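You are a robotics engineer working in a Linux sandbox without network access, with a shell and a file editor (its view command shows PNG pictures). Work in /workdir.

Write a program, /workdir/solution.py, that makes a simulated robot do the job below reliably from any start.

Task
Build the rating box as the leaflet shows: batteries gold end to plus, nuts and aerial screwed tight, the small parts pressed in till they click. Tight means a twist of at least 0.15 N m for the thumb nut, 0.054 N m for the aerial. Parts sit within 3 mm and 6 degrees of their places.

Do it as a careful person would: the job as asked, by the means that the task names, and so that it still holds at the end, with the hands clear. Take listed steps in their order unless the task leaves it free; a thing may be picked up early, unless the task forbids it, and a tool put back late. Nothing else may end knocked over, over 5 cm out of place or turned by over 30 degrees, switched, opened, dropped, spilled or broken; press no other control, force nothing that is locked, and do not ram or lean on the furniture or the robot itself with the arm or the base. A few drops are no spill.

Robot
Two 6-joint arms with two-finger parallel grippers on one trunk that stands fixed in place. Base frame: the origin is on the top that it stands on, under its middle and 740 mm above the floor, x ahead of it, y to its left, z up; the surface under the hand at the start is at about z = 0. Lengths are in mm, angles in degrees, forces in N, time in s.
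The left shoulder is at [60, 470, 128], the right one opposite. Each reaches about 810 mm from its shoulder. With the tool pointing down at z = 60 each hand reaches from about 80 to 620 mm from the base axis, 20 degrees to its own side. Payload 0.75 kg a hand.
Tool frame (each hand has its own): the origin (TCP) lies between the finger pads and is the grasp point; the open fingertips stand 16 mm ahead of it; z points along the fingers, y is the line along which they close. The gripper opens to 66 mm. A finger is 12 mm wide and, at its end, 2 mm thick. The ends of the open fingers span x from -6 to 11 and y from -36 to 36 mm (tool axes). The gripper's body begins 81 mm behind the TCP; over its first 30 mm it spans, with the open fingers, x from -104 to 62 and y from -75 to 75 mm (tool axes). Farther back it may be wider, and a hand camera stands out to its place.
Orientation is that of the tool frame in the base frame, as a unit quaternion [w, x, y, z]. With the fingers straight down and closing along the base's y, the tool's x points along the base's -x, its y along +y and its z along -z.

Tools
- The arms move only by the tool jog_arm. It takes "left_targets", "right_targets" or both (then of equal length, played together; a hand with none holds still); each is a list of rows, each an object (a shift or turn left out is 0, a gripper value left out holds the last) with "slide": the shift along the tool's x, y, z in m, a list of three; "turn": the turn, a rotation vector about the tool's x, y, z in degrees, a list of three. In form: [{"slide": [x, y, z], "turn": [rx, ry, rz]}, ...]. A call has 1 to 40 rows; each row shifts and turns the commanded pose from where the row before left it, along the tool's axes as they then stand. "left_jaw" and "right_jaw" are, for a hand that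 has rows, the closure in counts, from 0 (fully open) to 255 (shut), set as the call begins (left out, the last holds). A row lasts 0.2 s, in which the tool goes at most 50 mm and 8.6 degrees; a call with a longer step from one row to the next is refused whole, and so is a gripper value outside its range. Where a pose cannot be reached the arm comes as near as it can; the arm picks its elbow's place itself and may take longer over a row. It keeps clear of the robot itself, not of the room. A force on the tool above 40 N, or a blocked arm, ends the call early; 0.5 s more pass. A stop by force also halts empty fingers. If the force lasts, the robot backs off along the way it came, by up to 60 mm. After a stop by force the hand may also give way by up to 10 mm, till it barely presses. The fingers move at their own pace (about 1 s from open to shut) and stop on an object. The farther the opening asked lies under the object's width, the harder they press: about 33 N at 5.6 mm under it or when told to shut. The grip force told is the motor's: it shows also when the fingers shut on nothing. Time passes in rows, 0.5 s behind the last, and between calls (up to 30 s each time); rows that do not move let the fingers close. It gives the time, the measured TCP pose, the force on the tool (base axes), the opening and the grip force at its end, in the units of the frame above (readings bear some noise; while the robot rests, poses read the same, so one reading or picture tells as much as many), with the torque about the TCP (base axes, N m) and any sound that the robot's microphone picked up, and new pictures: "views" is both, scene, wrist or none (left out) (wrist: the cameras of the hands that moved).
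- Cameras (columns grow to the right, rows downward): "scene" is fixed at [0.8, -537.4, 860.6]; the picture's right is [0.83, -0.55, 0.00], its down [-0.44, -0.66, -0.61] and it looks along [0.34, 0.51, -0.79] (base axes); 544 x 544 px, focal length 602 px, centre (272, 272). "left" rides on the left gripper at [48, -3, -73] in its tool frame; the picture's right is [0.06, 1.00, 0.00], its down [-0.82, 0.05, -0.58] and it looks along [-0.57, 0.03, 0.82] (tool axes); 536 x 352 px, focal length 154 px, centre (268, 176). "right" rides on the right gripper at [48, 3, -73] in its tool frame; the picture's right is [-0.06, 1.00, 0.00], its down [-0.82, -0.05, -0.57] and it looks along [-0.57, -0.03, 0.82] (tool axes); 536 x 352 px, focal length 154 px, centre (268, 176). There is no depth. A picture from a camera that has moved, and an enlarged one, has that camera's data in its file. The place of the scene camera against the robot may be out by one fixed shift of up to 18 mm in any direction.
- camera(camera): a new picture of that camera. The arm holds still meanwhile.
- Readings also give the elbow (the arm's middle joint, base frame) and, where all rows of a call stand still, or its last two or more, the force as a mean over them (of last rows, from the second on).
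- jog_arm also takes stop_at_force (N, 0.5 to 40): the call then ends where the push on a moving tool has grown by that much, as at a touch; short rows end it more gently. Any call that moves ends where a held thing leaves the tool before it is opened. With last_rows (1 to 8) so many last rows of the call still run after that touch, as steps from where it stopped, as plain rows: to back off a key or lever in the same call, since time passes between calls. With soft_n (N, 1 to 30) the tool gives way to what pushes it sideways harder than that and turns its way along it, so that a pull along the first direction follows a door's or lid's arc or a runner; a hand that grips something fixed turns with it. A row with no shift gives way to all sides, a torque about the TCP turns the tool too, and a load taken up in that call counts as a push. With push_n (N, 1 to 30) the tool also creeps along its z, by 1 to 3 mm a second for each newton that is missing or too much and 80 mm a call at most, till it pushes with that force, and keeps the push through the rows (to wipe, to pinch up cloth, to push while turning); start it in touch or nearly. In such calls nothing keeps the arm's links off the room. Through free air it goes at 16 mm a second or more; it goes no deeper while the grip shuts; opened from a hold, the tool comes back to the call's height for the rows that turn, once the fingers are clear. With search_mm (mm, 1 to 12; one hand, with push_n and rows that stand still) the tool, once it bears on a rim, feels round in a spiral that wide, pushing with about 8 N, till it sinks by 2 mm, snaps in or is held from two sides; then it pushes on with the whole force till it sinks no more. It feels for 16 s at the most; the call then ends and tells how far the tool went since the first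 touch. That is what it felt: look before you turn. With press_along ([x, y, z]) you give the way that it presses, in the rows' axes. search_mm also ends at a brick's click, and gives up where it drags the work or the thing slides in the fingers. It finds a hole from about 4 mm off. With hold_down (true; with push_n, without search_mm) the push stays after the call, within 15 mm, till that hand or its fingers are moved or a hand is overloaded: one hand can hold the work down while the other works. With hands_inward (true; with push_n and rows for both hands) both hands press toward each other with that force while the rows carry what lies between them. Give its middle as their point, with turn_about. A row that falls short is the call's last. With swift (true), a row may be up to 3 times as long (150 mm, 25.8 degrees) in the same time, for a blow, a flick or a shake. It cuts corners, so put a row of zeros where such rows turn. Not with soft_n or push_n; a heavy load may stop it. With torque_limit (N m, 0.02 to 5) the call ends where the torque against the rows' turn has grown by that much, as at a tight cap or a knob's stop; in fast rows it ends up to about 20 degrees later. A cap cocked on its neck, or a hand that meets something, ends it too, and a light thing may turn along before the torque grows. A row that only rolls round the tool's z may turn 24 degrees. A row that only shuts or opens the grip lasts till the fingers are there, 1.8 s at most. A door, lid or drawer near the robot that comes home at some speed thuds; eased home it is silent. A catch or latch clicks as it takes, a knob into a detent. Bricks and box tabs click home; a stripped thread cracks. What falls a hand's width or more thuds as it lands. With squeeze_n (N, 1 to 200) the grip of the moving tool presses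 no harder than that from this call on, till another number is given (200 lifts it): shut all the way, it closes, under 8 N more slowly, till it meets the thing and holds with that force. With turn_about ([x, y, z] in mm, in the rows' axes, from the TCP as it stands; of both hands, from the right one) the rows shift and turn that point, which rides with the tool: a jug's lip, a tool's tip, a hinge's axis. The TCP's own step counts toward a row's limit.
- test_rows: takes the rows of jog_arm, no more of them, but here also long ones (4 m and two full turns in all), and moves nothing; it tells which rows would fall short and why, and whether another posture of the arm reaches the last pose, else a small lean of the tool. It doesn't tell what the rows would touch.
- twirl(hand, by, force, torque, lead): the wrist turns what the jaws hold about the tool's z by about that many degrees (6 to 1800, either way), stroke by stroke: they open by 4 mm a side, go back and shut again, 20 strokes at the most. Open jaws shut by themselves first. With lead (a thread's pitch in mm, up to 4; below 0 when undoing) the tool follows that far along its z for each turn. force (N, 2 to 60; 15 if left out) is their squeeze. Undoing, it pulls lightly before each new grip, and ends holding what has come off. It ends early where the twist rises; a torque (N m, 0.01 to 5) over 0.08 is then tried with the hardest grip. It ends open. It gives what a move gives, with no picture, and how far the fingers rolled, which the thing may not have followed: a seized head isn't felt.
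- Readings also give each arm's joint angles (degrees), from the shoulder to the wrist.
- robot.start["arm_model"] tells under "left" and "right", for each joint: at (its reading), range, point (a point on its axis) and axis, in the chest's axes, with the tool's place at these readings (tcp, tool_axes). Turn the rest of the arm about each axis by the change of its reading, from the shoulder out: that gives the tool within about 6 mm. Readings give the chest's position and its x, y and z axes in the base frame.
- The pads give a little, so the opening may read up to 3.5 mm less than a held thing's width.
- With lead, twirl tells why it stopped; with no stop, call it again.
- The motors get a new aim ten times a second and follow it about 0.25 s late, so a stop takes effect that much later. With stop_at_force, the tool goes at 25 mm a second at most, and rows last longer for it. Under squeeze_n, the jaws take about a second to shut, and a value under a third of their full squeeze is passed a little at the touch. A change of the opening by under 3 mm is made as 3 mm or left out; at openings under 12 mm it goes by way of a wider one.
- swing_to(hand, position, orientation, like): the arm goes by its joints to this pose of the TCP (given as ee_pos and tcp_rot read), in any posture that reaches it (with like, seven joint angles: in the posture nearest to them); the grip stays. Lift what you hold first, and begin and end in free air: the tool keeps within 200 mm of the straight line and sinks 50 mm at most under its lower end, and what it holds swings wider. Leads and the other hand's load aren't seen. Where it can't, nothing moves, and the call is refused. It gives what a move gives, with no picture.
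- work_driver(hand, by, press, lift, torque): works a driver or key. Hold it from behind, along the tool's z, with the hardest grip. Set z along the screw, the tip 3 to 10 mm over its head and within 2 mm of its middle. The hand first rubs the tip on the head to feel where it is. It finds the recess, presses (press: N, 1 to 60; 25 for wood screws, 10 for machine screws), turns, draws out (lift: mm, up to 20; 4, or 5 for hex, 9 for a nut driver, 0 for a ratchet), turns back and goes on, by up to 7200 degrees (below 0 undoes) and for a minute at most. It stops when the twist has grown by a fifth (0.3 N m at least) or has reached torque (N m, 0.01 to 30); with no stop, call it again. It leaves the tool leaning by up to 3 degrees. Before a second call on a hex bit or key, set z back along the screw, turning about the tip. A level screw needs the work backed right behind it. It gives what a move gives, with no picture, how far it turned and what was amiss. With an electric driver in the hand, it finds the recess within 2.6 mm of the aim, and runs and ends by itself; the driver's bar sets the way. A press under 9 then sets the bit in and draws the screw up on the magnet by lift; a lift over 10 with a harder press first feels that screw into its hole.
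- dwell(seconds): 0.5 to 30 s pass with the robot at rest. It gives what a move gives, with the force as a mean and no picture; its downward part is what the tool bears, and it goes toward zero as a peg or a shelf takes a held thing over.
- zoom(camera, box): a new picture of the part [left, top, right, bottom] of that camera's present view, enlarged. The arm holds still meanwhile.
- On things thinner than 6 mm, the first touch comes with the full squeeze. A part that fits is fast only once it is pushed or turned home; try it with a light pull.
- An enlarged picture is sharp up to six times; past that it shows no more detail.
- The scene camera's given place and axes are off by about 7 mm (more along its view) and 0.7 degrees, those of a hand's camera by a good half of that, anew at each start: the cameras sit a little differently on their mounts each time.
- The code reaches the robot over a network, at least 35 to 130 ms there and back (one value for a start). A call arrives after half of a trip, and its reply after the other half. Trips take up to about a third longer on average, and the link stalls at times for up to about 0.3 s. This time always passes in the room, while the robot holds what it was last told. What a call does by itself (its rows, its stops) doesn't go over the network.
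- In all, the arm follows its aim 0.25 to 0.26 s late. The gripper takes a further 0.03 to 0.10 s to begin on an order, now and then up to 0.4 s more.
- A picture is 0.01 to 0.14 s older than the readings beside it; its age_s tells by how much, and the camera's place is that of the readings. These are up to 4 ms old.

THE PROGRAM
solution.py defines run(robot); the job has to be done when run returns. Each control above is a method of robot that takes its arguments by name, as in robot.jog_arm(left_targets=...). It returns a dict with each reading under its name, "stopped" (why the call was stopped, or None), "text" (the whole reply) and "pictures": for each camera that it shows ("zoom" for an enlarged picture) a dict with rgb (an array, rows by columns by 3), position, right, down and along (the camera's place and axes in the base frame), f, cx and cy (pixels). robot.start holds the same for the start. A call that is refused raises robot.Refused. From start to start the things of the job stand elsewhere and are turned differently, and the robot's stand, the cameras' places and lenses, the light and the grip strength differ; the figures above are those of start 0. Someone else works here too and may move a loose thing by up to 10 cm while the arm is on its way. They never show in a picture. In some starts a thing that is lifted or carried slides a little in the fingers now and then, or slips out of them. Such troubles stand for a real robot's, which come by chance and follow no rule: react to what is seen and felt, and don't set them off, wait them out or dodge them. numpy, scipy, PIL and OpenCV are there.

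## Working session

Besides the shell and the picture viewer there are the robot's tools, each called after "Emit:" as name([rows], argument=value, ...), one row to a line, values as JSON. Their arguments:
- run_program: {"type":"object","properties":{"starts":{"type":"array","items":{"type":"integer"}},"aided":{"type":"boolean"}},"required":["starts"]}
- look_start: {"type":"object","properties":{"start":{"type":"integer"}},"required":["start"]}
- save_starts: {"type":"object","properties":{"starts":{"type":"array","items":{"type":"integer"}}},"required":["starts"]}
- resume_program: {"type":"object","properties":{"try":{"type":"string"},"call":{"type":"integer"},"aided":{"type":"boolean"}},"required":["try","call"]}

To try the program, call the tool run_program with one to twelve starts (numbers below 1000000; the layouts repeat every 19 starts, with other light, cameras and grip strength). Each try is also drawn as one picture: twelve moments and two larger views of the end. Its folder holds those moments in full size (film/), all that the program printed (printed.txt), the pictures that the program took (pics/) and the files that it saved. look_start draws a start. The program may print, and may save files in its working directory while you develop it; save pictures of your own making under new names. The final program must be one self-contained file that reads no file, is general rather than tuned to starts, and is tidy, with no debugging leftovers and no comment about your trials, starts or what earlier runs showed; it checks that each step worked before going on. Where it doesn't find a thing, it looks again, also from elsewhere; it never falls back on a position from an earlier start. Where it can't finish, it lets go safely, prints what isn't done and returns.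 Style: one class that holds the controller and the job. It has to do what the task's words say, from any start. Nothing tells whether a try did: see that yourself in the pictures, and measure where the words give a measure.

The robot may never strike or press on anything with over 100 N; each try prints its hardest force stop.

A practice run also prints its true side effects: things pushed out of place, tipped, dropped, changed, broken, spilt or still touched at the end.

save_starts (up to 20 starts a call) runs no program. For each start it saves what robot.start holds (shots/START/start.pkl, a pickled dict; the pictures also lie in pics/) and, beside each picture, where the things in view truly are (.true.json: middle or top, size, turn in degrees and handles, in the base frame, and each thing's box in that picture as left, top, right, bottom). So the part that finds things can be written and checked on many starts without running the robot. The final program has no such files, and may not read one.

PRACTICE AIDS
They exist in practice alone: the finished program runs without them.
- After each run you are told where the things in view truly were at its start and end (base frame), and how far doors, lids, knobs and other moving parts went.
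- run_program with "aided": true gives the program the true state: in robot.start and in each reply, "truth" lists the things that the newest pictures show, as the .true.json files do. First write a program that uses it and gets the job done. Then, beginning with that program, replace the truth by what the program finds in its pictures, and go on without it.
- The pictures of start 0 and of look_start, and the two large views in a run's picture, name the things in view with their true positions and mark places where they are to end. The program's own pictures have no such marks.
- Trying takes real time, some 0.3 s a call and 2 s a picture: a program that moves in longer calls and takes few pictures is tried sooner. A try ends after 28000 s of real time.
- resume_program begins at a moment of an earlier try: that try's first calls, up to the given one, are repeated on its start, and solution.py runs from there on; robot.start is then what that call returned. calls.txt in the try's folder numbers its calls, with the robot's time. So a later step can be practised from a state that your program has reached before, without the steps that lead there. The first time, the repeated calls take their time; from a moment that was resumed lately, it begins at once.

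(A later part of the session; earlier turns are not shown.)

```bash
cd /workdir; cat src/d_class.py src/e_motion.py
```

```text
# ---------------------------------------------------------------- the controller and the job

JOINT_ERROR = (0.4, 0.4, 0.4, 2.5, 2.5, 2.5)
JOINT_PLAY = np.array([0.08, 0.12, 0.12, 0.6, 0.6, 0.4])
JOINT_GIVE = (0.0, 0.08, 0.12, 1.2, 1.2, 0.0)
BASE_ERROR = (4.0, 4.0, 2.5)
MOUNT_ERROR = (3.5, 3.0, 4.5, 0.3, 0.3, 0.3)
STANDOFF = 42.0  # above a grip, where the hand stops to look
JAW_SLACK = 12.0
STOPOVER_COST = 4.0
FINGER_BOX = [134, 100, 402, 276]
OVERVIEW_BOX = [148, 0, 388, 158]
VIEWS = (  # x, y to the hand's own side, yaw, pitch; the second round looks behind the tall things
    ((250, 120, 0, 0), (310, 120, 0, -25), (310, 370, 0, -25), (250, 370, 0, 0), (190, 300, 0, 10), (160, 120, 0, 10)),
    ((400, 330, -90, -10), (420, 200, -90, -25), (420, 400, -45, -20), (280, 250, -90, -10), (180, 230, -90, -10), (230, 330, 90, 0)))


class RatingBox:
    """Keeps one joint estimate of the arms' errors and the things' poses, and does the job with it."""

    def __init__(self, robot):
        self.robot = robot
        self.covariance = np.zeros((0, 0))
        self.arms = {hand: self.new_arm(hand) for hand in SIDE}
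        self.things = [self.new_thing(kind) for kind in KINDS]
        self.chassis, self.hood, self.board = self.things[:3]
        self.fixtures = [(SHAPES["mast"], pose())] + [(SHAPES["arm base"], pose(*at[:2])) for at in SHOULDER.values()]
        self.clutter = np.ones(GRID_SIZE, bool)
        self.rehearsal = None
        self.clicked = self.box_adrift = False

    def new_slot(self, deviations):
        first = len(self.covariance)
        self.covariance = block_diag(self.covariance, np.diag(np.square(deviations)))
        return slice(first, len(self.covariance))

    def new_thing(self, kind):
        return SimpleNamespace(kind=kind, shape=SHAPES[kind], parent=None, pose=None, slot=self.new_slot(np.zeros(6)),
                               last_place=np.array([300.0, 0.0, 0.0]), lay=pose(), decoys=[], cover=[], fitted=False)

    def new_arm(self, hand):
        start = self.robot.start
        q = read_joints(hand, start)
        mount = inverse(tool_at(hand, q)) @ camera_pose(start["pictures"][hand])
        return SimpleNamespace(
            q=q, aim=q - SAG * weight_torques(hand, q), lead=np.zeros(6), opening=start[hand + "_opening"],
            force=np.zeros(3), torque=np.zeros(3), load=None, errors=np.zeros(21), given_mount=mount, seen_at=q,
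            focus=start["pictures"][hand]["f"], size=np.array(start["pictures"][hand]["rgb"].shape[1::-1]),
            slot=self.new_slot(np.concatenate([JOINT_ERROR, JOINT_PLAY, JOINT_GIVE, BASE_ERROR])),
            camera=SimpleNamespace(parent=hand, pose=mount, slot=self.new_slot(MOUNT_ERROR)))

    # ------------------------------------------------------------ the estimate

    def bend(self, hand, q):
        """How far the joints truly are from these readings."""
        errors = self.arms[hand].errors
        return errors[:6] + errors[6:12] + errors[12:18] * weight_torques(hand, q)

    def locate(self, frame):
        """The true pose of a hand, camera or thing, and how it moves with each estimated error."""
        effects = np.zeros((6, len(self.covariance)))
        if frame is None:
            return np.eye(4), effects
        if isinstance(frame, str):
            arm = self.arms[frame]
            q = arm.q + self.bend(frame, arm.q)
            joints = joint_effects(frame, q)
            effects[:, arm.slot] = np.hstack([joints, joints, joints * weight_torques(frame, arm.q), np.eye(6, 3)])
            return shifted(tool_at(frame, q), *arm.errors[18:]), effects
        parent, effects = self.locate(frame.parent)
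        placed = parent @ frame.pose
        effects = levered(effects, placed[:3, 3] - parent[:3, 3])
        effects[:, frame.slot] += np.kron(np.eye(2), parent[:3, :3])
        return placed, effects

    def where(self, frame):
        return self.locate(frame)[0]

    def holder(self, thing):
        return thing.parent if isinstance(thing.parent, str) else None

    def root(self, thing):
        """The thing at the bottom of the assembly that this one belongs to."""
        return thing if thing.parent is None or self.holder(thing) else self.root(thing.parent)

    def known(self):
        return [thing for thing in self.things if self.root(thing).pose is not None]

    def put(self, thing, parent, placed, deviations):
        """Starts a new estimate of a thing's pose in its parent's frame."""
        thing.parent, thing.pose = parent, placed
        self.pin(thing.slot)
        self.loosen(thing, deviations)

    def pin(self, slot):
        self.covariance[slot] = 0
        self.covariance[:, slot] = 0

    def loosen(self, thing, deviations):
        self.covariance[thing.slot, thing.slot] += np.diag(np.square(deviations))

    def rattle(self, hand, kept):
        """Forgets all but this share of where the joints lie within their play."""
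        arm = self.arms[hand]
        play = slice(arm.slot.start + 6, arm.slot.start + 12)
        arm.errors[6:12] *= kept
        self.covariance[play] *= kept
        self.covariance[:, play] *= kept
        self.covariance[play, play] += np.diag((1 - kept ** 2) * JOINT_PLAY ** 2)

    def snapshot(self):
        frames = self.known() + [arm.camera for arm in self.arms.values()]
        return self.covariance.copy(), [(frame, frame.pose) for frame in frames], [arm.errors.copy() for arm in self.arms.values()]

    def restore(self, snapshot):
        self.covariance, frames, errors = snapshot
        for frame, placed in frames:
            if frame.pose is not None:
                frame.pose = placed
        for arm, each in zip(self.arms.values(), errors):
            arm.errors = each

    def against_camera(self, picture, frame):
        """A frame's pose, and its movement relative to the picture's camera for each estimated error."""
        picture.camera, camera_effects = self.locate(self.arms[picture.hand].camera)
        placed, effects = self.locate(frame)
        return placed, effects - levered(camera_effects, placed[:3, 3] - picture.camera[:3, 3])

    def absorb(self, effects, fit, floor, final=True):
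        """Takes an edge fit into the estimate; floor is the covariance that no fit gets below."""
        damping = np.linalg.inv(np.eye(6) + fit.certainty @ floor)
        certainty, evidence = damping @ fit.certainty, damping @ fit.evidence
        shared = self.covariance @ effects.T
        gain = shared @ np.linalg.inv(np.eye(6) + certainty @ effects @ shared)
        change = gain @ evidence
        for arm in self.arms.values():
            arm.errors += change[arm.slot]
        for frame in self.known() + [arm.camera for arm in self.arms.values()]:
            frame.pose = displaced(frame.pose, change[frame.slot])
        if final:
            covariance = self.covariance - gain @ certainty @ shared.T
            self.covariance = (covariance + covariance.T) / 2

    # ------------------------------------------------------------ seeing

    def develop(self, hand, shot):
        """Turns a hand camera's shot into a picture to measure in."""
        arm = self.arms[hand]
        self.rattle(hand, math.exp(-norm(arm.q - arm.seen_at) / 150 - 0.002))
        arm.seen_at = arm.q
        rgb = cv2.GaussianBlur(shot["rgb"].astype(np.float32), (0, 0), 0.8)
        picture = SimpleNamespace(hand=hand, rgb=rgb, focus=shot["f"], centre=np.array([shot["cx"], shot["cy"]]) - 0.5,
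                                  q=arm.q, camera=arm.camera.pose, free=np.ones(rgb.shape[:2], bool))
        for side in (-1, 1):
            blot(picture.free, picture, finger_slices(arm.opening, side, (16, -44)), 1 + picture.focus / 150)
            blot(picture.free, picture, finger_root(arm.opening, side), 4)
        picture.camera = self.where(arm.camera)
        picture.colours = colour_maps(rgb, picture.free, picture.camera[2, 3] < 250)
        return picture

    def measure_mount(self, pictures):
        """Finds where a camera sits on its hand, from pictures of the fingers at different openings."""
        camera = self.arms[pictures[0][0].hand].camera
        shifts = np.mgrid[-14:14.1:1.4, -11.2:11.3:1.4, -16.8:16.9:1.4].reshape(3, -1).T
        contrast = 0
        for picture, opening in pictures:
            picture.camera, picture.free[:] = camera.pose, True
            lines = finger_edges(opening)[::2]
            normals = edge_offsets(picture, lines[:, :3], lines[:, 3:6], 1)[0]
            normals *= np.sign(((project(picture, lines[:, :3]) - project(picture, finger_core(lines, opening))) * normals)
                               .sum(1, keepdims=True))
            pixels = project(picture, lines[:, :3] - shifts[:, None])
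            light = np.log(picture.rgb.mean(2) + 10)
            outside, inside = (light[pixel_at(light, pixels + 4 * way * normals)[:2]] for way in (1, -1))
            contrast = contrast + np.clip(outside - inside, -0.5, 0.5).mean(1)
        self.put(camera, camera.parent, shifted(camera.pose, *shifts[contrast.argmax()]), MOUNT_ERROR)
        for reach, (picture, opening) in [(5, pictures[0]), (5, pictures[1])] * 2 + [(2, each) for each in pictures]:
            tool, effects = self.against_camera(picture, picture.hand)
            fit = fit_edges(picture, placed_edges(tool, finger_edges(opening)), tool[:3, 3],
                            effects @ self.covariance @ effects.T, np.zeros(6), np.linspace(reach, 1.8, 4))
            self.absorb(effects, fit, np.diag(np.square([0.08, 0.08, 0.08, 0.15, 0.15, 0.15])), final=reach == 2)
        return fit.share > 0.6

    def blocked(self, picture, points, thing, placed):
        """Which of these points on a thing in this pose lie behind another thing, or behind the other hand's fingers."""
        eye = picture.camera[:3, 3]
        covered = np.zeros(len(points), bool)
        pixels = project(picture, points)
        for shape, at in [(other.shape, self.where(other)) for other in self.known() if other is not thing] + [(thing.cover, placed)]:
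            if shape:
                box = project(picture, carry(at, corners(*bounds(shape))))
                if (box.max(0) > pixels.min(0)).all() and (box.min(0) < pixels.max(0)).all():
                    covered |= hidden(shape, carry(inverse(at), points), carry(inverse(at), eye))
        return covered

    def surround(self, picture, thing):
        """How well each pixel would do as the ground round a thing."""
        own = picture.colours[COLOURS.index(OWN_COLOUR[thing.kind])]
        blends_in = thing.parent is self.hood and OWN_COLOUR[thing.kind] == OWN_COLOUR["hood"]
        return np.maximum(picture.colours[-1], 0.7) * (1 - own * (not blends_in))

    def edges_of(self, picture, thing, placed, change):
        """The edges of a thing that the picture would show after this displacement, at its pose before it."""
        moved = displaced(placed, change)
        eye = picture.camera[:3, 3]
        edges = outline(thing.shape, carry(inverse(moved), eye), min(4.0 * norm(placed[:3, 3] - eye) / picture.focus, 3.0))
        edges = edges[in_view(picture, carry(moved, edges[:, :3]))]
        if len(edges):
            edges = edges[~self.blocked(picture, carry(moved, edges[:, :3]), thing, moved)]
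        return placed_edges(placed, edges)

    def match(self, picture, thing, placed, spread, tries, least):
        """Looks for a thing near a pose, by its colours and then its edges.

        Gives None if less than this share of it is in view, and else the best fit, with a score for its colours.
        """
        pattern = pattern_in(picture, thing.shape, placed)
        if pattern is None:
            return None
        clear = ~self.blocked(picture, pattern.points, thing, placed)
        if pattern.weights[clear & in_view(picture, pattern.points)].sum() < least:
            return None
        pattern = SimpleNamespace(points=pattern.points[clear], colours=pattern.colours[clear],
                                  weights=pattern.weights[clear] / pattern.weights[clear].sum())
        origin, surround, chance = placed[:3, 3], self.surround(picture, thing), np.random.default_rng(0)
        reach = np.clip(2.0 * picture.focus / norm(origin - picture.camera[:3, 3]), 3, 10)
        scale = root_of(spread)
        best = SimpleNamespace(merit=-1.0, score=0.0, share=0.0)
        for attempt in range(tries):
            if attempt % 4 == 0:
                start, score = best_change(picture, pattern, origin, spread, surround, chance)
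                edges = self.edges_of(picture, thing, placed, start)
            else:
                start = (attempt > 1) * (best.change + scale @ chance.normal(0, 0.4, 6))
            if (score < 0.56 and not self.holder(thing)) or len(edges) < 12:
                return best
            fit = fit_edges(picture, edges, origin, spread, start, np.linspace(reach * (1 - attempt % 2 / 2) + 0.5, 1.8, 5))
            points = carry(displaced(placed, fit.change) @ inverse(placed), pattern.points)
            fit.seen = pattern.weights @ in_view(picture, points)
            fit.score = 0.5 + (likeness(picture, pattern, points, surround) - 0.5) / max(fit.seen, 0.3)
            fit.merit = fit.score + fit.share - 0.004 * norm(np.linalg.pinv(scale, 1e-4) @ fit.change) ** 2
            best = max(best, fit, key=lambda each: each.merit)
        edges = self.edges_of(picture, thing, placed, best.change)
        if len(edges) >= 12:
            vars(best).update(vars(fit_edges(picture, edges, origin, spread, best.change, (2.5, 1.8, 1.8))))
        return best

    def track(self, picture, thing, least=0.3):
        """Measures a thing that should be in the picture. Gives True, False, or None if too little of it shows."""
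        before = self.snapshot()
        for last in (False, True):
            placed, effects = self.against_camera(picture, thing)
            fit = self.match(picture, thing, placed, effects @ self.covariance @ effects.T, 16, least)
            if fit is None or fit.share < 0.42 or (fit.score < 0.6 and not (self.holder(thing) and fit.share > 0.6)):
                self.restore(before)
                return fit and False
            sight = placed[:3, 3] - picture.camera[:3, 3]
            floor = np.diag(np.square([0.12] * 3 + [math.degrees(0.35 / fit.extent) + 0.03] * 3))
            floor[:3, :3] += np.outer(sight, sight) * (0.5 * norm(sight) / picture.focus / fit.extent + (0.15 if thing.cover else 0.006)) ** 2
            final = last or (norm(fit.change[:3]) < 5 and norm(fit.change[3:]) < 2)
            self.absorb(effects, fit, floor, final)
            if final:
                picture.camera = self.where(self.arms[picture.hand].camera)
                return True

    def open_table(self, picture, but=None):
        """The pixels that neither the robot nor a known thing covers."""
        allowed = picture.free.copy()
        for shape, placed in self.fixtures + [(thing.shape, self.where(thing)) for thing in self.known() if thing is not but]:
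            for solid in shape[:2]:
                top = min(solid.high[2], max(picture.camera[2, 3] - 120, 60))
                blot(allowed, picture, carry(placed, rim_points(solid, top)), 0)
        return allowed

    def levels(self, picture):
        """The heights at which a stray thing may lie, each with the pixels that would show it there."""
        found = [(0.0, self.open_table(picture))]
        for base in [self.hood] if self.hood.fitted else [self.hood, self.chassis] + [self.board] * self.board.fitted:
            if self.root(base).pose is not None and not self.holder(base):
                top = carry(self.where(base), corners(base.shape[0].low, base.shape[0].high)[1::2])
                beside = picture.free.copy()
                blot(beside, picture, top + (0, 0, 10), 0)
                found.append((top[:, 2].mean(), picture.free & ~beside))
        return found

    def spot(self, picture, thing, rests, allowed, tries=1):
        """Where on the table the picture may show this thing: (score, pose), the best first."""
        found = []
        for rest in rests:
            for guess, deviations in table_guesses(picture, thing.kind, rest, allowed, self.surround(picture, thing)):
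                self.put(thing, None, guess, (300, 300, 0, 0, 0, 0))
                effects = self.against_camera(picture, thing)[1]
                spread = effects @ self.covariance @ effects.T
                sideways = np.eye(6)[[0, 1, 5]]
                spread -= spread @ sideways.T @ np.linalg.solve(sideways @ spread @ sideways.T + 1e-3 * np.eye(3), sideways @ spread)
                spread += np.diag(np.square(deviations))
                fit = self.match(picture, thing, guess, spread, tries, 0.35)
                if fit is not None and fit.score > 0.6:
                    flat = displaced(guess, fit.change * (1, 1, 0, 0, 0, 1))
                    edges = 0.3 if tries == 1 else 0.6
                    found.append((((1 - edges) * fit.score + edges * fit.share) * (0.9 + 0.1 * fit.seen), flat))
                thing.pose = None
        return sorted(found, key=lambda each: -each[0])

    # ------------------------------------------------------------ moving

    def take_in(self, reply):
        for hand, arm in self.arms.items():
            arm.q, arm.opening = read_joints(hand, reply), reply[hand + "_opening"]
            arm.force, arm.torque = np.array(reply[hand + "_wrist_force"]), np.array(reply[hand + "_wrist_torque"])
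        self.clicked |= "snap" in str(reply.get("heard"))
        for arm in self.arms.values():
            thing = arm.load
            if thing is not None and arm.opening < 3:
                self.lose(thing)
                raise RuntimeError(f"the {thing.kind} slipped out of the fingers")
        return reply

    def joints_for(self, hand, tool, near=None):
        """The readings at which the tool truly has this pose."""
        q = joints_at(hand, shifted(tool, *-self.arms[hand].errors[18:]), near)
        if q is None:
            raise RuntimeError("a pose is out of reach")
        return q - self.bend(hand, q)

    def anchor(self, hand, trust=1.0):
        """Reckons from the readings what the arm is being told, when it touches nothing."""
        self.arms[hand].aim = self.arms[hand].aim + trust * (self.bearing(hand) - self.arms[hand].aim)

    def aims_along(self, hand, path):
        """What to tell the joints so that, despite weight and friction, they pass these readings."""
        arm = self.arms[hand]
        aims = []
        for before, q in zip([arm.q] + path, path):
            arm.lead = np.clip(arm.lead + (q - before) / 0.25, -1, 1)
            aims.append(q - SAG * weight_torques(hand, q) + FRICTION * arm.lead)
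        return aims

    def send(self, hand, aims, pace=45.0, rest=1, opening=None, **options):
        """Commands an arm through these aims, at so many mm a row."""
        arm = self.arms[hand]
        rows = []
        for aim in aims:
            rows += rows_between(hand, arm.aim, aim, pace)
            arm.aim = aim
        rows += [{}] * rest
        if opening is not None:
            options[hand + "_jaw"] = jaw_counts(opening)
        for first in range(0, len(rows), 40):
            reply = self.take_in(self.robot.jog_arm(**{hand + "_targets": rows[first:first + 40]}, **options))
            if reply["stopped"]:
                break
        return reply

    def drift(self, hand, aims, trust=1.0, **options):
        """Commands an arm through these aims in free air."""
        reply = self.send(hand, aims, **options)
        self.anchor(hand, trust)
        if reply["stopped"]:
            raise RuntimeError(f"the {hand} arm was stopped: {reply['stopped']}")

    def glide(self, hand, path, **options):
        """Moves through free air along these readings."""
        self.drift(hand, self.aims_along(hand, path), **options)

    def line_to(self, hand, tool):
        """Readings along a straight way to a pose."""
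        start = self.where(hand)
        change = np.concatenate([tool[:3, 3] - start[:3, 3], turn_of(tool[:3, :3] @ start[:3, :3].T)])
        count = 1 + int(norm(change[:3]) / 25 + norm(change[3:]) / 8)
        return [self.joints_for(hand, displaced(start, change * (step + 1) / count), self.arms[hand].q) for step in range(count)]

    def rise(self, hand, by, **options):
        goal = shifted(self.where(hand), z=by)
        for _ in range(3):
            self.glide(hand, self.line_to(hand, goal), **options)
            if (goal - self.where(hand))[2, 3] < 4 + by / 8:
                return

    def set_jaws(self, hand, opening, **options):
        return self.send(hand, [], opening=opening, **options)

    def settle(self, hand, tool, within=0.9, reach=10.0, **options):
        """Comes down onto a pose from above, again and again till it is there. A turn counts as it does at this reach."""
        arm = self.arms[hand]
        for attempt in range(14):
            goal, above = (self.joints_for(hand, shifted(tool, z=lift), arm.q) for lift in (0, 10))
            arm.lead = np.clip((goal - above) / 0.25, -1, 1)
            top, end = (q - SAG * weight_torques(hand, q) for q in (above, goal))
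            shake = [top - FRICTION * (arm.lead - swing * (1 - np.abs(arm.lead))) for swing in (2.2, 2.2, -1.6, -1.6, 1.05, 1.05)]
            self.drift(hand, shake + [end + FRICTION * arm.lead], trust=0.7 if attempt else 1.0, pace=8, **options)
            now = self.where(hand)
            miss = np.append((now - tool)[:3, 3] * (1, 1, 0.3), math.radians(turn_of(now @ inverse(tool))[2]) * reach)
            if norm(miss) < within * (1 + attempt / 12):
                return

    def bearing(self, hand, force=(0, 0, 0), torque=(0, 0, 0)):
        """What the joints have to be told for the tool to bear this load where it stands."""
        arm = self.arms[hand]
        effects = joint_effects(hand, arm.q)
        loads = np.degrees(effects[:3]).T @ force / 1000 + effects[3:].T @ torque
        return arm.q - SAG * weight_torques(hand, arm.q) + FRICTION * arm.lead - GIVE * loads

    def press(self, hand, force, rows=8, **options):
        """Pushes down with this force. Before a firm push the joints are told how far they will give, so that it bears straight."""
        arm = self.arms[hand]
        aims = [self.bearing(hand, (0, 0, force))] if force >= 10 else []
        down = -tool_at(hand, (aims + [arm.aim])[0])[2, :3]
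        reply = self.send(hand, aims, pace=3, rest=rows, push_n=force, press_along=down.tolist(), **options)
        if reply["stopped"] or "search_mm" in options:
            arm.aim = self.bearing(hand, arm.force, arm.torque)
        else:
            told, felt = (tool_at(hand, q) for q in (arm.aim, self.bearing(hand, (0, 0, max(arm.force[2], 0)))))
            arm.aim = joints_at(hand, shifted(told, z=(felt - told)[2, 3]), arm.aim)
        return reply

    def relax(self, hand):
        """Aims the arm at where it stands, so that it presses on nothing and stays there when friction stops holding it."""
        arm = self.arms[hand]
        arm.lead = np.zeros(6)
        for _ in range(3):
            self.send(hand, [self.bearing(hand)], pace=10, rest=2)
            if norm(arm.force) < 4:
                return
            arm.aim = self.bearing(hand, arm.force, arm.torque)

    def roll(self, hand, by, step, opening, **options):
        """Sets the fingers, and then rolls the wrist by so many degrees a row. Gives whether it was stopped."""
        arm = self.arms[hand]
        count = math.ceil(abs(by) / step)
        rows = [{}] * 2 + [{"turn": [0, 0, by / count]} for _ in range(count)]
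        reply = self.take_in(self.robot.jog_arm(**{hand + "_targets": rows, hand + "_jaw": jaw_counts(opening)}, **options))
        arm.aim = arm.q if reply["stopped"] else arm.aim - (0, 0, 0, 0, 0, SIDE[hand] * by)
        return bool(reply["stopped"])

    def room(self, but=()):
        """Height maps of all that stands on the table, widened by each of GAPS."""
        standing = [thing for thing in self.known() if not self.holder(thing) and all(thing is not each for each in but)]
        heights = height_map(self.fixtures + [(thing.shape, self.where(thing)) for thing in standing])
        return [widened(heights, gap) for gap in GAPS]

    def body(self, opening, load=None, grip=None):
        """Points on a hand and what it holds, in the tool's frame, and the headroom that each needs."""
        points = gripper_points(opening)
        margins = 0.1 * (FINGERTIP - points[:, 2])
        if load is not None:
            low, high = bounds(load.shape)
            held = np.mgrid[tuple(slice(one, two, (2 + int((two - one) / 12)) * 1j) for one, two in zip(low, high))]
            points = np.vstack([points, carry(grip, held.reshape(3, -1).T)])
        return points, np.concatenate([margins, np.zeros(len(points) - len(margins))])

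    def travel(self, hand, tool, **options):
        """Goes to a pose in free air, over whatever stands in between."""
        arm = self.arms[hand]
        goal = self.joints_for(hand, tool)
        room = self.room()
        points, margins = self.body(arm.opening, arm.load, arm.load and arm.load.pose)

        def gap(one, two, headroom):
            steps = np.linspace(one, two, 3 + int(np.abs(two - one).max() / 1.5))
            clouds = np.array([carry(shifted(tool_at(hand, q + self.bend(hand, q)), *arm.errors[18:]), points) for q in steps])
            return clearance(room, clouds, margins + headroom).min()

        ways = []
        for back, fold in ((0, 0), (4, 0), (8, 0), (14, 3), (20, 8), (28, 20), (36, 36)):
            ends = [np.clip(q + (0, -back, fold, 0, back - fold, 0), JOINT_LOW, JOINT_HIGH) for q in (arm.q, goal)]
            merit = min(gap(*ends, 22), 14 + 5 * min(gap(arm.q, ends[0], 0), gap(ends[1], goal, 0), 2))
            ways.append((merit - 0.05 * back, ends + [goal] if back else [goal]))
            if merit == GAPS[-1]:
                break
        self.glide(hand, max(ways, key=lambda way: way[0])[1], **options)

    def park(self, hand):
        side = SIDE[hand]
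        goal = pointing_down(230, side * 430, 250)
        if norm((self.where(hand) - goal)[:3, 3]) > 40:
            self.travel(hand, goal)
```

```bash
cd /workdir; cat src/f_survey.py src/g_plan.py
```

```text
    # ------------------------------------------------------------ looking round

    def shoot(self, hand, box=None):
        reply = self.robot.zoom(camera=hand, box=box) if box else self.robot.camera(camera=hand)
        return self.develop(hand, next(iter(reply["pictures"].values())))

    def look_at(self, hand, points, margin=8.0, zoom=3.0):
        """An enlarged picture that holds these points with so many mm round them."""
        arm = self.arms[hand]
        whole = SimpleNamespace(camera=self.where(arm.camera), focus=arm.focus, centre=arm.size / 2)
        pixels = np.clip(project(whole, np.vstack([points + shift for shift in corners((-margin,) * 3, (margin,) * 3)])), 0, arm.size)
        size = arm.size * np.clip((np.ptp(pixels, axis=0) / arm.size).max(), 1 / zoom, 1)
        corner = np.clip((pixels.min(0) + pixels.max(0) - size) / 2, 0, arm.size - size)
        return self.shoot(hand, np.rint([*corner, *(corner + size)]).astype(int).tolist())

    def calibrate(self, hand):
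        """Measures where the hand's camera sits, over a plain part of the table."""
        arm = self.arms[hand]
        for x, y, yaw in ((200, 400, 0), (300, 420, -60), (280, 280, 50)):
            self.travel(hand, pointing_down(x, SIDE[hand] * y, 260, SIDE[hand] * yaw))
            pictures = []
            for opening in (10, FULL_OPENING):
                self.set_jaws(hand, opening, rest=3)
                pictures.append((self.shoot(hand, FINGER_BOX), arm.opening))
            arm.camera.pose = arm.given_mount
            if self.measure_mount(pictures):
                return
        raise RuntimeError(f"the {hand} camera does not show the fingers clearly")

    def overview(self, hand, x, y, yaw, pitch):
        """Takes a picture from high up and measures the large things in it."""
        self.travel(hand, pointing_down(x, SIDE[hand] * y, 270, SIDE[hand] * yaw, pitch))
        picture = self.shoot(hand, OVERVIEW_BOX)
        if self.box_adrift:
            before = self.snapshot()
            self.loosen(self.chassis, (45, 45, 0, 0, 0, 10))
            if self.track(picture, self.hood if self.hood.fitted else self.chassis, 0.7):
                self.box_adrift = False
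            else:
                self.restore(before)
            return picture
        for thing in (self.chassis, self.hood):
            if thing.pose is None:
                found = self.spot(picture, thing, laid_out(thing.kind), self.open_table(picture))
                if found and found[0][0] > 0.76:
                    self.put(thing, None, found[0][1], on_table(thing.kind, 30, 5))
            if thing.pose is not None and not self.holder(thing):
                self.track(picture, thing)
        return picture

    def recalled(self, pictures):
        """Goes through earlier pictures, with the estimate put back to the posture in which each was taken."""
        for picture in pictures:
            arm = self.arms[picture.hand]
            now, arm.q = arm.q, picture.q
            self.rattle(picture.hand, 0)
            picture.camera = self.where(arm.camera)
            yield picture
            arm.q = now
            self.rattle(picture.hand, 0)

    def sightings(self, pictures, wanted, astray, tries):
        """Where the pictures, taken together, show the wanted things: (score, kind, pose), the best first."""
        seen = []
        for picture in self.recalled(pictures):
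            picture.levels = self.levels(picture)[:None if astray else 1]
            for kind, thing in {thing.kind: thing for thing in wanted}.items():
                for level, (height, allowed) in enumerate(picture.levels):
                    rests = any_rest(kind) if astray else laid_out(kind)
                    rests = [shifted(resting(kind, rest), z=height) for rest in rests] if level else rests
                    seen += [SimpleNamespace(kind=kind, score=score, pose=placed, centre=middle_of(thing.shape, placed), level=level, picture=picture)
                             for score, placed in self.spot(picture, thing, rests, allowed, tries)]
        ranked = []
        for one in seen:
            alike = [other for other in seen if other.kind == one.kind and norm(other.centre - one.centre) < 24
                     and norm(other.pose[2] - one.pose[2]) < 0.1]
            scores = []
            for picture in pictures:
                allowed = picture.levels[one.level][1]
                rows, columns, inside = pixel_at(allowed, project(picture, one.centre + corners((-12, -12, 0), (12, 12, 0))))
                near = [other.score for other in alike if other.picture is picture]
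                if near or (inside & allowed[rows, columns]).all():
                    scores.append(max(near, default=0.55))
            doubts = sum(norm(one.centre - decoy) < 20 for thing in wanted for decoy in thing.decoys)
            ranked.append((0.5 * one.score + 0.5 * np.mean(scores) - 0.05 * doubts, one.kind, one.pose))
        return sorted(ranked, key=lambda each: -each[0])

    def sort_out(self, pictures, wanted, astray=False, tries=1):
        """Gives each wanted thing the free place at which the pictures show it best. Gives whether one could be measured there."""
        for score, kind, placed in self.sightings(pictures, wanted, astray, tries):
            thing = next((each for each in wanted if each.kind == kind and each.pose is None), None)
            centre = middle_of(SHAPES[kind], placed)
            taken = any(distance_to(other.shape, carry(inverse(self.where(other)), centre[None]))[0]
                        < (16 if not astray else 3 if other.kind in LARGE else 10) for other in self.known())
            if thing is not None and score > 0.7 and not taken:
                self.put(thing, None, placed, (8, 8, 0.7, 1.5, 1.5, 5) if astray else on_table(kind, 8, 5))
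        return any([self.track(picture, thing, 0.7) for picture in self.recalled(pictures) for thing in wanted if thing.pose is not None])

    def map_table(self, pictures):
        """Notes where the table is not plain, and finds the leaflet by the part of it that it covers."""
        points = grid_points()
        plain, bare, paper = np.zeros((3, *GRID_SIZE), bool)
        for picture in self.recalled(pictures):
            allowed = self.open_table(picture)
            rough = cv2.morphologyEx(np.log(picture.rgb.mean(2) + 10), cv2.MORPH_GRADIENT, np.ones((5, 5))) > 0.14
            rows, columns, inside = pixel_at(allowed, project(picture, points))
            wood, pale = (inside & (allowed & (picture.colours[COLOURS.index(name)] > 0.3))[rows, columns] for name in ("wood", "pale"))
            plain |= widened((~wood | rough[rows, columns]).astype(np.uint8), 6) == 0
            bare |= wood
            paper |= pale
        self.clutter = ~plain & (widened(height_map([(self.hood.shape, self.hood.pose)]), 24) == 0)
        foot = leaflet_foot(np.where(bare, -1.0, paper))
        if foot is not None:
            self.fixtures.append((SHAPES["leaflet"], foot @ pose(ry=-LEAFLET_LEAN)))

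    def survey(self):
        """Finds all the things on the table."""
        pictures = []
        mapped = False
        for views in VIEWS:
            for hand in SIDE:
                pictures += [self.overview(hand, *view) for view in views]
                self.park(hand)
            if self.chassis.pose is None or self.hood.pose is None:
                continue
            if not mapped:
                self.map_table(pictures)
                mapped = True
            self.sort_out(pictures, [thing for thing in self.things if thing.pose is None])
            if len(self.known()) == len(self.things):
                return
        if not mapped:
            raise RuntimeError("the chassis or the hood is nowhere to be seen")

    def lose(self, thing):
        """Forgets where a thing is, but for the place at which to begin looking for it."""
        thing.last_place = self.where(thing)[:3, 3]
        for arm in self.arms.values():
            if arm.load is thing:
                arm.load = None
        thing.parent = thing.pose = None

    def examine(self, thing):
        """Finds out how a thing lies, from near by and from two sides. Gives whether it is there at all."""
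        centre = middle_of(thing.shape, thing.pose)
        room, body = self.room(), self.body(FULL_OPENING)
        views = [(hand, pitch, pointing_down(*centre, yaw, pitch) @ pose(x=-12, z=-60))
                 for hand in SIDE for yaw in range(0, 360, 30) for pitch in PITCHES]
        pictures = []
        for wanted in (0, -32):
            cost, hand, tool = cheapest((self.strain(hand, tool, room, body) + abs(pitch - wanted) / 4, hand, tool) for hand, pitch, tool in views)
            if math.isfinite(cost):
                self.park(OTHER[hand])
                self.travel(hand, tool, opening=FULL_OPENING)
                pictures.append(self.look_at(hand, centre[None], 15 + np.ptp(bounds(thing.shape), axis=0).max() / 2))
        self.lose(thing)
        if self.sort_out(pictures, [thing], True, 8):
            return True
        thing.pose = None
        thing.decoys.append(centre)
        return False

    def find(self, thing):
        """Looks for a thing all over the table and the box, first where it last was."""
        def distance(choice):
            hand, (x, y, yaw, pitch) = choice
            middle = carry(pointing_down(x, SIDE[hand] * y, 0, SIDE[hand] * yaw), (5 * pitch - 30, 0, 0))
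            return norm((middle - thing.last_place)[:2]) + abs(yaw)

        pictures = []
        for hand, view in sorted(((hand, view) for hand in SIDE for views in VIEWS for view in views), key=distance):
            self.park(OTHER[hand])
            pictures.append(self.overview(hand, *view))
            if thing.kind in ("chassis", "hood"):
                if thing.pose is not None and not self.box_adrift:
                    return
            elif len(pictures) % 3 == 0:
                self.sort_out(pictures[-6:], [thing], True)
                if thing.pose is not None and self.examine(thing):
                    return
        thing.decoys = []
        raise RuntimeError(f"the {thing.kind} is nowhere to be seen")

    # ------------------------------------------------------------ choosing how to carry a thing

    def strain(self, hand, tool, room, body):
        """How awkward a tool pose and the way down to it are; infinite if they cannot be had."""
        if abs(tool[2, 1]) > 0.15 or tool[2, 2] > -0.5:
            return math.inf
        postures = [joints_at(hand, shifted(tool, *-self.arms[hand].errors[18:] + (0, 0, lift))) for lift in (0, STANDOFF + 10)]
        if any(q is None for q in postures):
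            return math.inf
        slack = np.minimum(postures - JOINT_LOW * (1, 1, 1, 1, 0, 1), JOINT_HIGH - postures).min(0) - (5, 3, 4, 10, 18, 12)
        gap = clearance(room, carry(tool, body[0]), body[1])
        if slack.min() < 0 or gap < 0:
            return math.inf
        lean = math.degrees(math.acos(min(-tool[2, 2], 1)))
        tight = np.square(ramp(slack, np.array([20, 10, 30, 40, 25, 40]), 0)) @ (1, 1, 5, 1, 1, 1)
        return (lean / 25) ** 2 + tight + 12 / (2 + gap) + 0.001 * abs(postures[0][5]) + 0.004 * abs(postures[0][3])

    def takes(self, thing, placed, room):
        """The best way to take a thing that lies in this pose, for each hand and grip."""
        bodies, best = {}, {}
        for name, drawback, spun, tool in grips_of(thing.kind, placed):
            grip = inverse(spun) @ tool
            if name not in bodies:
                bodies[name] = self.body(width_of(thing.kind, grip) + JAW_SLACK)
            palm = bodies[name][0][bodies[name][0][:, 2] < -50]
            for hand in SIDE:
                cost = drawback + self.strain(hand, tool, room, bodies[name])
                if cost < best.get((hand, name), (math.inf,))[0] and distance_to(thing.shape, carry(grip, palm)).min() > 8:
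                    best[hand, name] = (cost, hand, spun, grip)
        return sorted(best.values(), key=lambda take: take[0])

    def placing(self, thing, hand, grip, target, room):
        """How awkward it is to bring a thing that is held so to a target, and the best pose for it there."""
        body = self.body(width_of(thing.kind, grip) + JAW_SLACK / 2)
        return cheapest((self.strain(hand, goal @ grip, room, body), goal) for goal in variants(thing.kind, target))

    def stopovers(self, thing, seat, room):
        """Poses on free table at which a thing might be put down on its way."""
        here = self.where(thing)
        spots = np.mgrid[90:531:20, -400:401:20, 0:1].reshape(3, -1).T
        hands = [min(SHOULDER.values(), key=lambda shoulder: norm(shoulder - each[:3, 3])) for each in (here, seat)]
        reach = np.array([np.linalg.norm((spots - shoulder)[:, :2], axis=1) for shoulder in hands])
        effort = (np.abs(reach - 380) ** 3).sum(0) + 1000 * np.linalg.norm(spots - here[:3, 3], axis=1)
        margin = 8 if thing.kind == "hood" else 24
        low, high = bounds(thing.shape)
        footprint = np.mgrid[tuple(slice(one - margin, two + margin, 9j if two - one < 99 else 50j) for one, two in zip(low, high))]
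        taken = self.clutter | (room[2] > 0)
        found = []
        for rest in safe_rests(thing.kind, thing.lay if self.holder(thing) else here):
            free = ~taken[cells_of(spots[:, None] + carry(rest, footprint.reshape(3, -1).T))].any(1)
            chosen = []
            for index in np.flatnonzero(free)[np.argsort(effort[free])]:
                if all(norm(spots[index] - spots[other]) > 30 + 5 * len(chosen) for other in chosen):
                    chosen.append(index)
                    if len(chosen) == (14 if stands(thing.kind, rest) else 7):
                        break
            found += [pose(*spots[index]) @ rest for index in chosen]
        return found + [thing.lay] * (thing is self.board and bool(self.holder(thing)))

    def plan(self, thing, seat):
        """The next move on the easiest way to a thing's seat. A move with no goal passes the thing to the other hand."""
        room, here = self.room(but=(thing,)), self.where(thing)
        stops = functools.cache(lambda: self.stopovers(thing, seat, room))
        ways = {}

        def from_hand(hand, grip, spare):
            """The cost, the next goal and whether that is the seat, with so many stopovers to spare."""
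            key = hand, spare, (grip.round(1) + 0.0).tobytes()
            if key not in ways:
                cost, goal = self.placing(thing, hand, grip, seat, room)
                best = math.inf if thing.kind in THREADS and grip[2, 2] > -0.995 else cost, goal, True
                if thing.kind in PASSABLE and grip[2, 2] > 0.8:
                    cost = 10 * (1 - grip[2, 2]) + from_hand(OTHER[hand], upright_grip(thing.kind), spare)[0]
                    best = cheapest([best, (STOPOVER_COST + cost, None, False)])
                for index, stop in enumerate(stops() if spare else ()):
                    cost, goal = self.placing(thing, hand, grip, stop, room)
                    if STOPOVER_COST + cost < best[0]:
                        best = cheapest([best, (STOPOVER_COST + cost + from_stop(index, spare - 1), goal, False)])
                ways[key] = best
            return ways[key]

        @functools.cache
        def from_stop(index, spare):
            return first_move(self.takes(thing, stops()[index], room), spare).cost

        def first_move(takes, spare):
            best = SimpleNamespace(cost=math.inf)
            for cost, hand, spun, grip in takes:
                if cost < best.cost:
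                    onward, goal, final = from_hand(hand, grip, spare)
                    if cost + onward < best.cost:
                        best = SimpleNamespace(cost=cost + onward, hand=hand, start=spun, grip=grip, goal=goal, final=final)
            return best

        takes = [(0.0, thing.parent, here, inverse(thing.pose))] if self.holder(thing) else self.takes(thing, here, room)
        for spare, limit in enumerate((8, 25, math.inf)):
            move = first_move(takes, spare)
            if move.cost < limit:
                return move
        raise RuntimeError(f"no hand can bring the {thing.kind} to its place")

    def meeting(self, giver, held, grips):
        """A pose in mid-air for a thing held so, and the one of these grips for the other hand, with both cameras looking down."""
        def merit(choice):
            tools = {giver: choice[0] @ held, OTHER[giver]: choice[0] @ choice[1]}
            postures = [joints_at(hand, tool) for hand, tool in tools.items()]
            if any(q is None for q in postures):
                return -math.inf
            slack = np.minimum(postures - JOINT_LOW * (1, 1, 1, 1, 0, 1), JOINT_HIGH - postures) * (1, 1, 1, 0.5, 1, 0.5)
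            return slack.min() + 5 * sum(tool[2, 0] for tool in tools.values())

        places = [pose(x, 0, 230, rx=90 * SIDE[giver]) @ pose(rz=roll) for x in (250, 270, 290) for roll in range(0, 360, 15)]
        return max(((placed, grip) for placed in places for grip in grips), key=merit)
```

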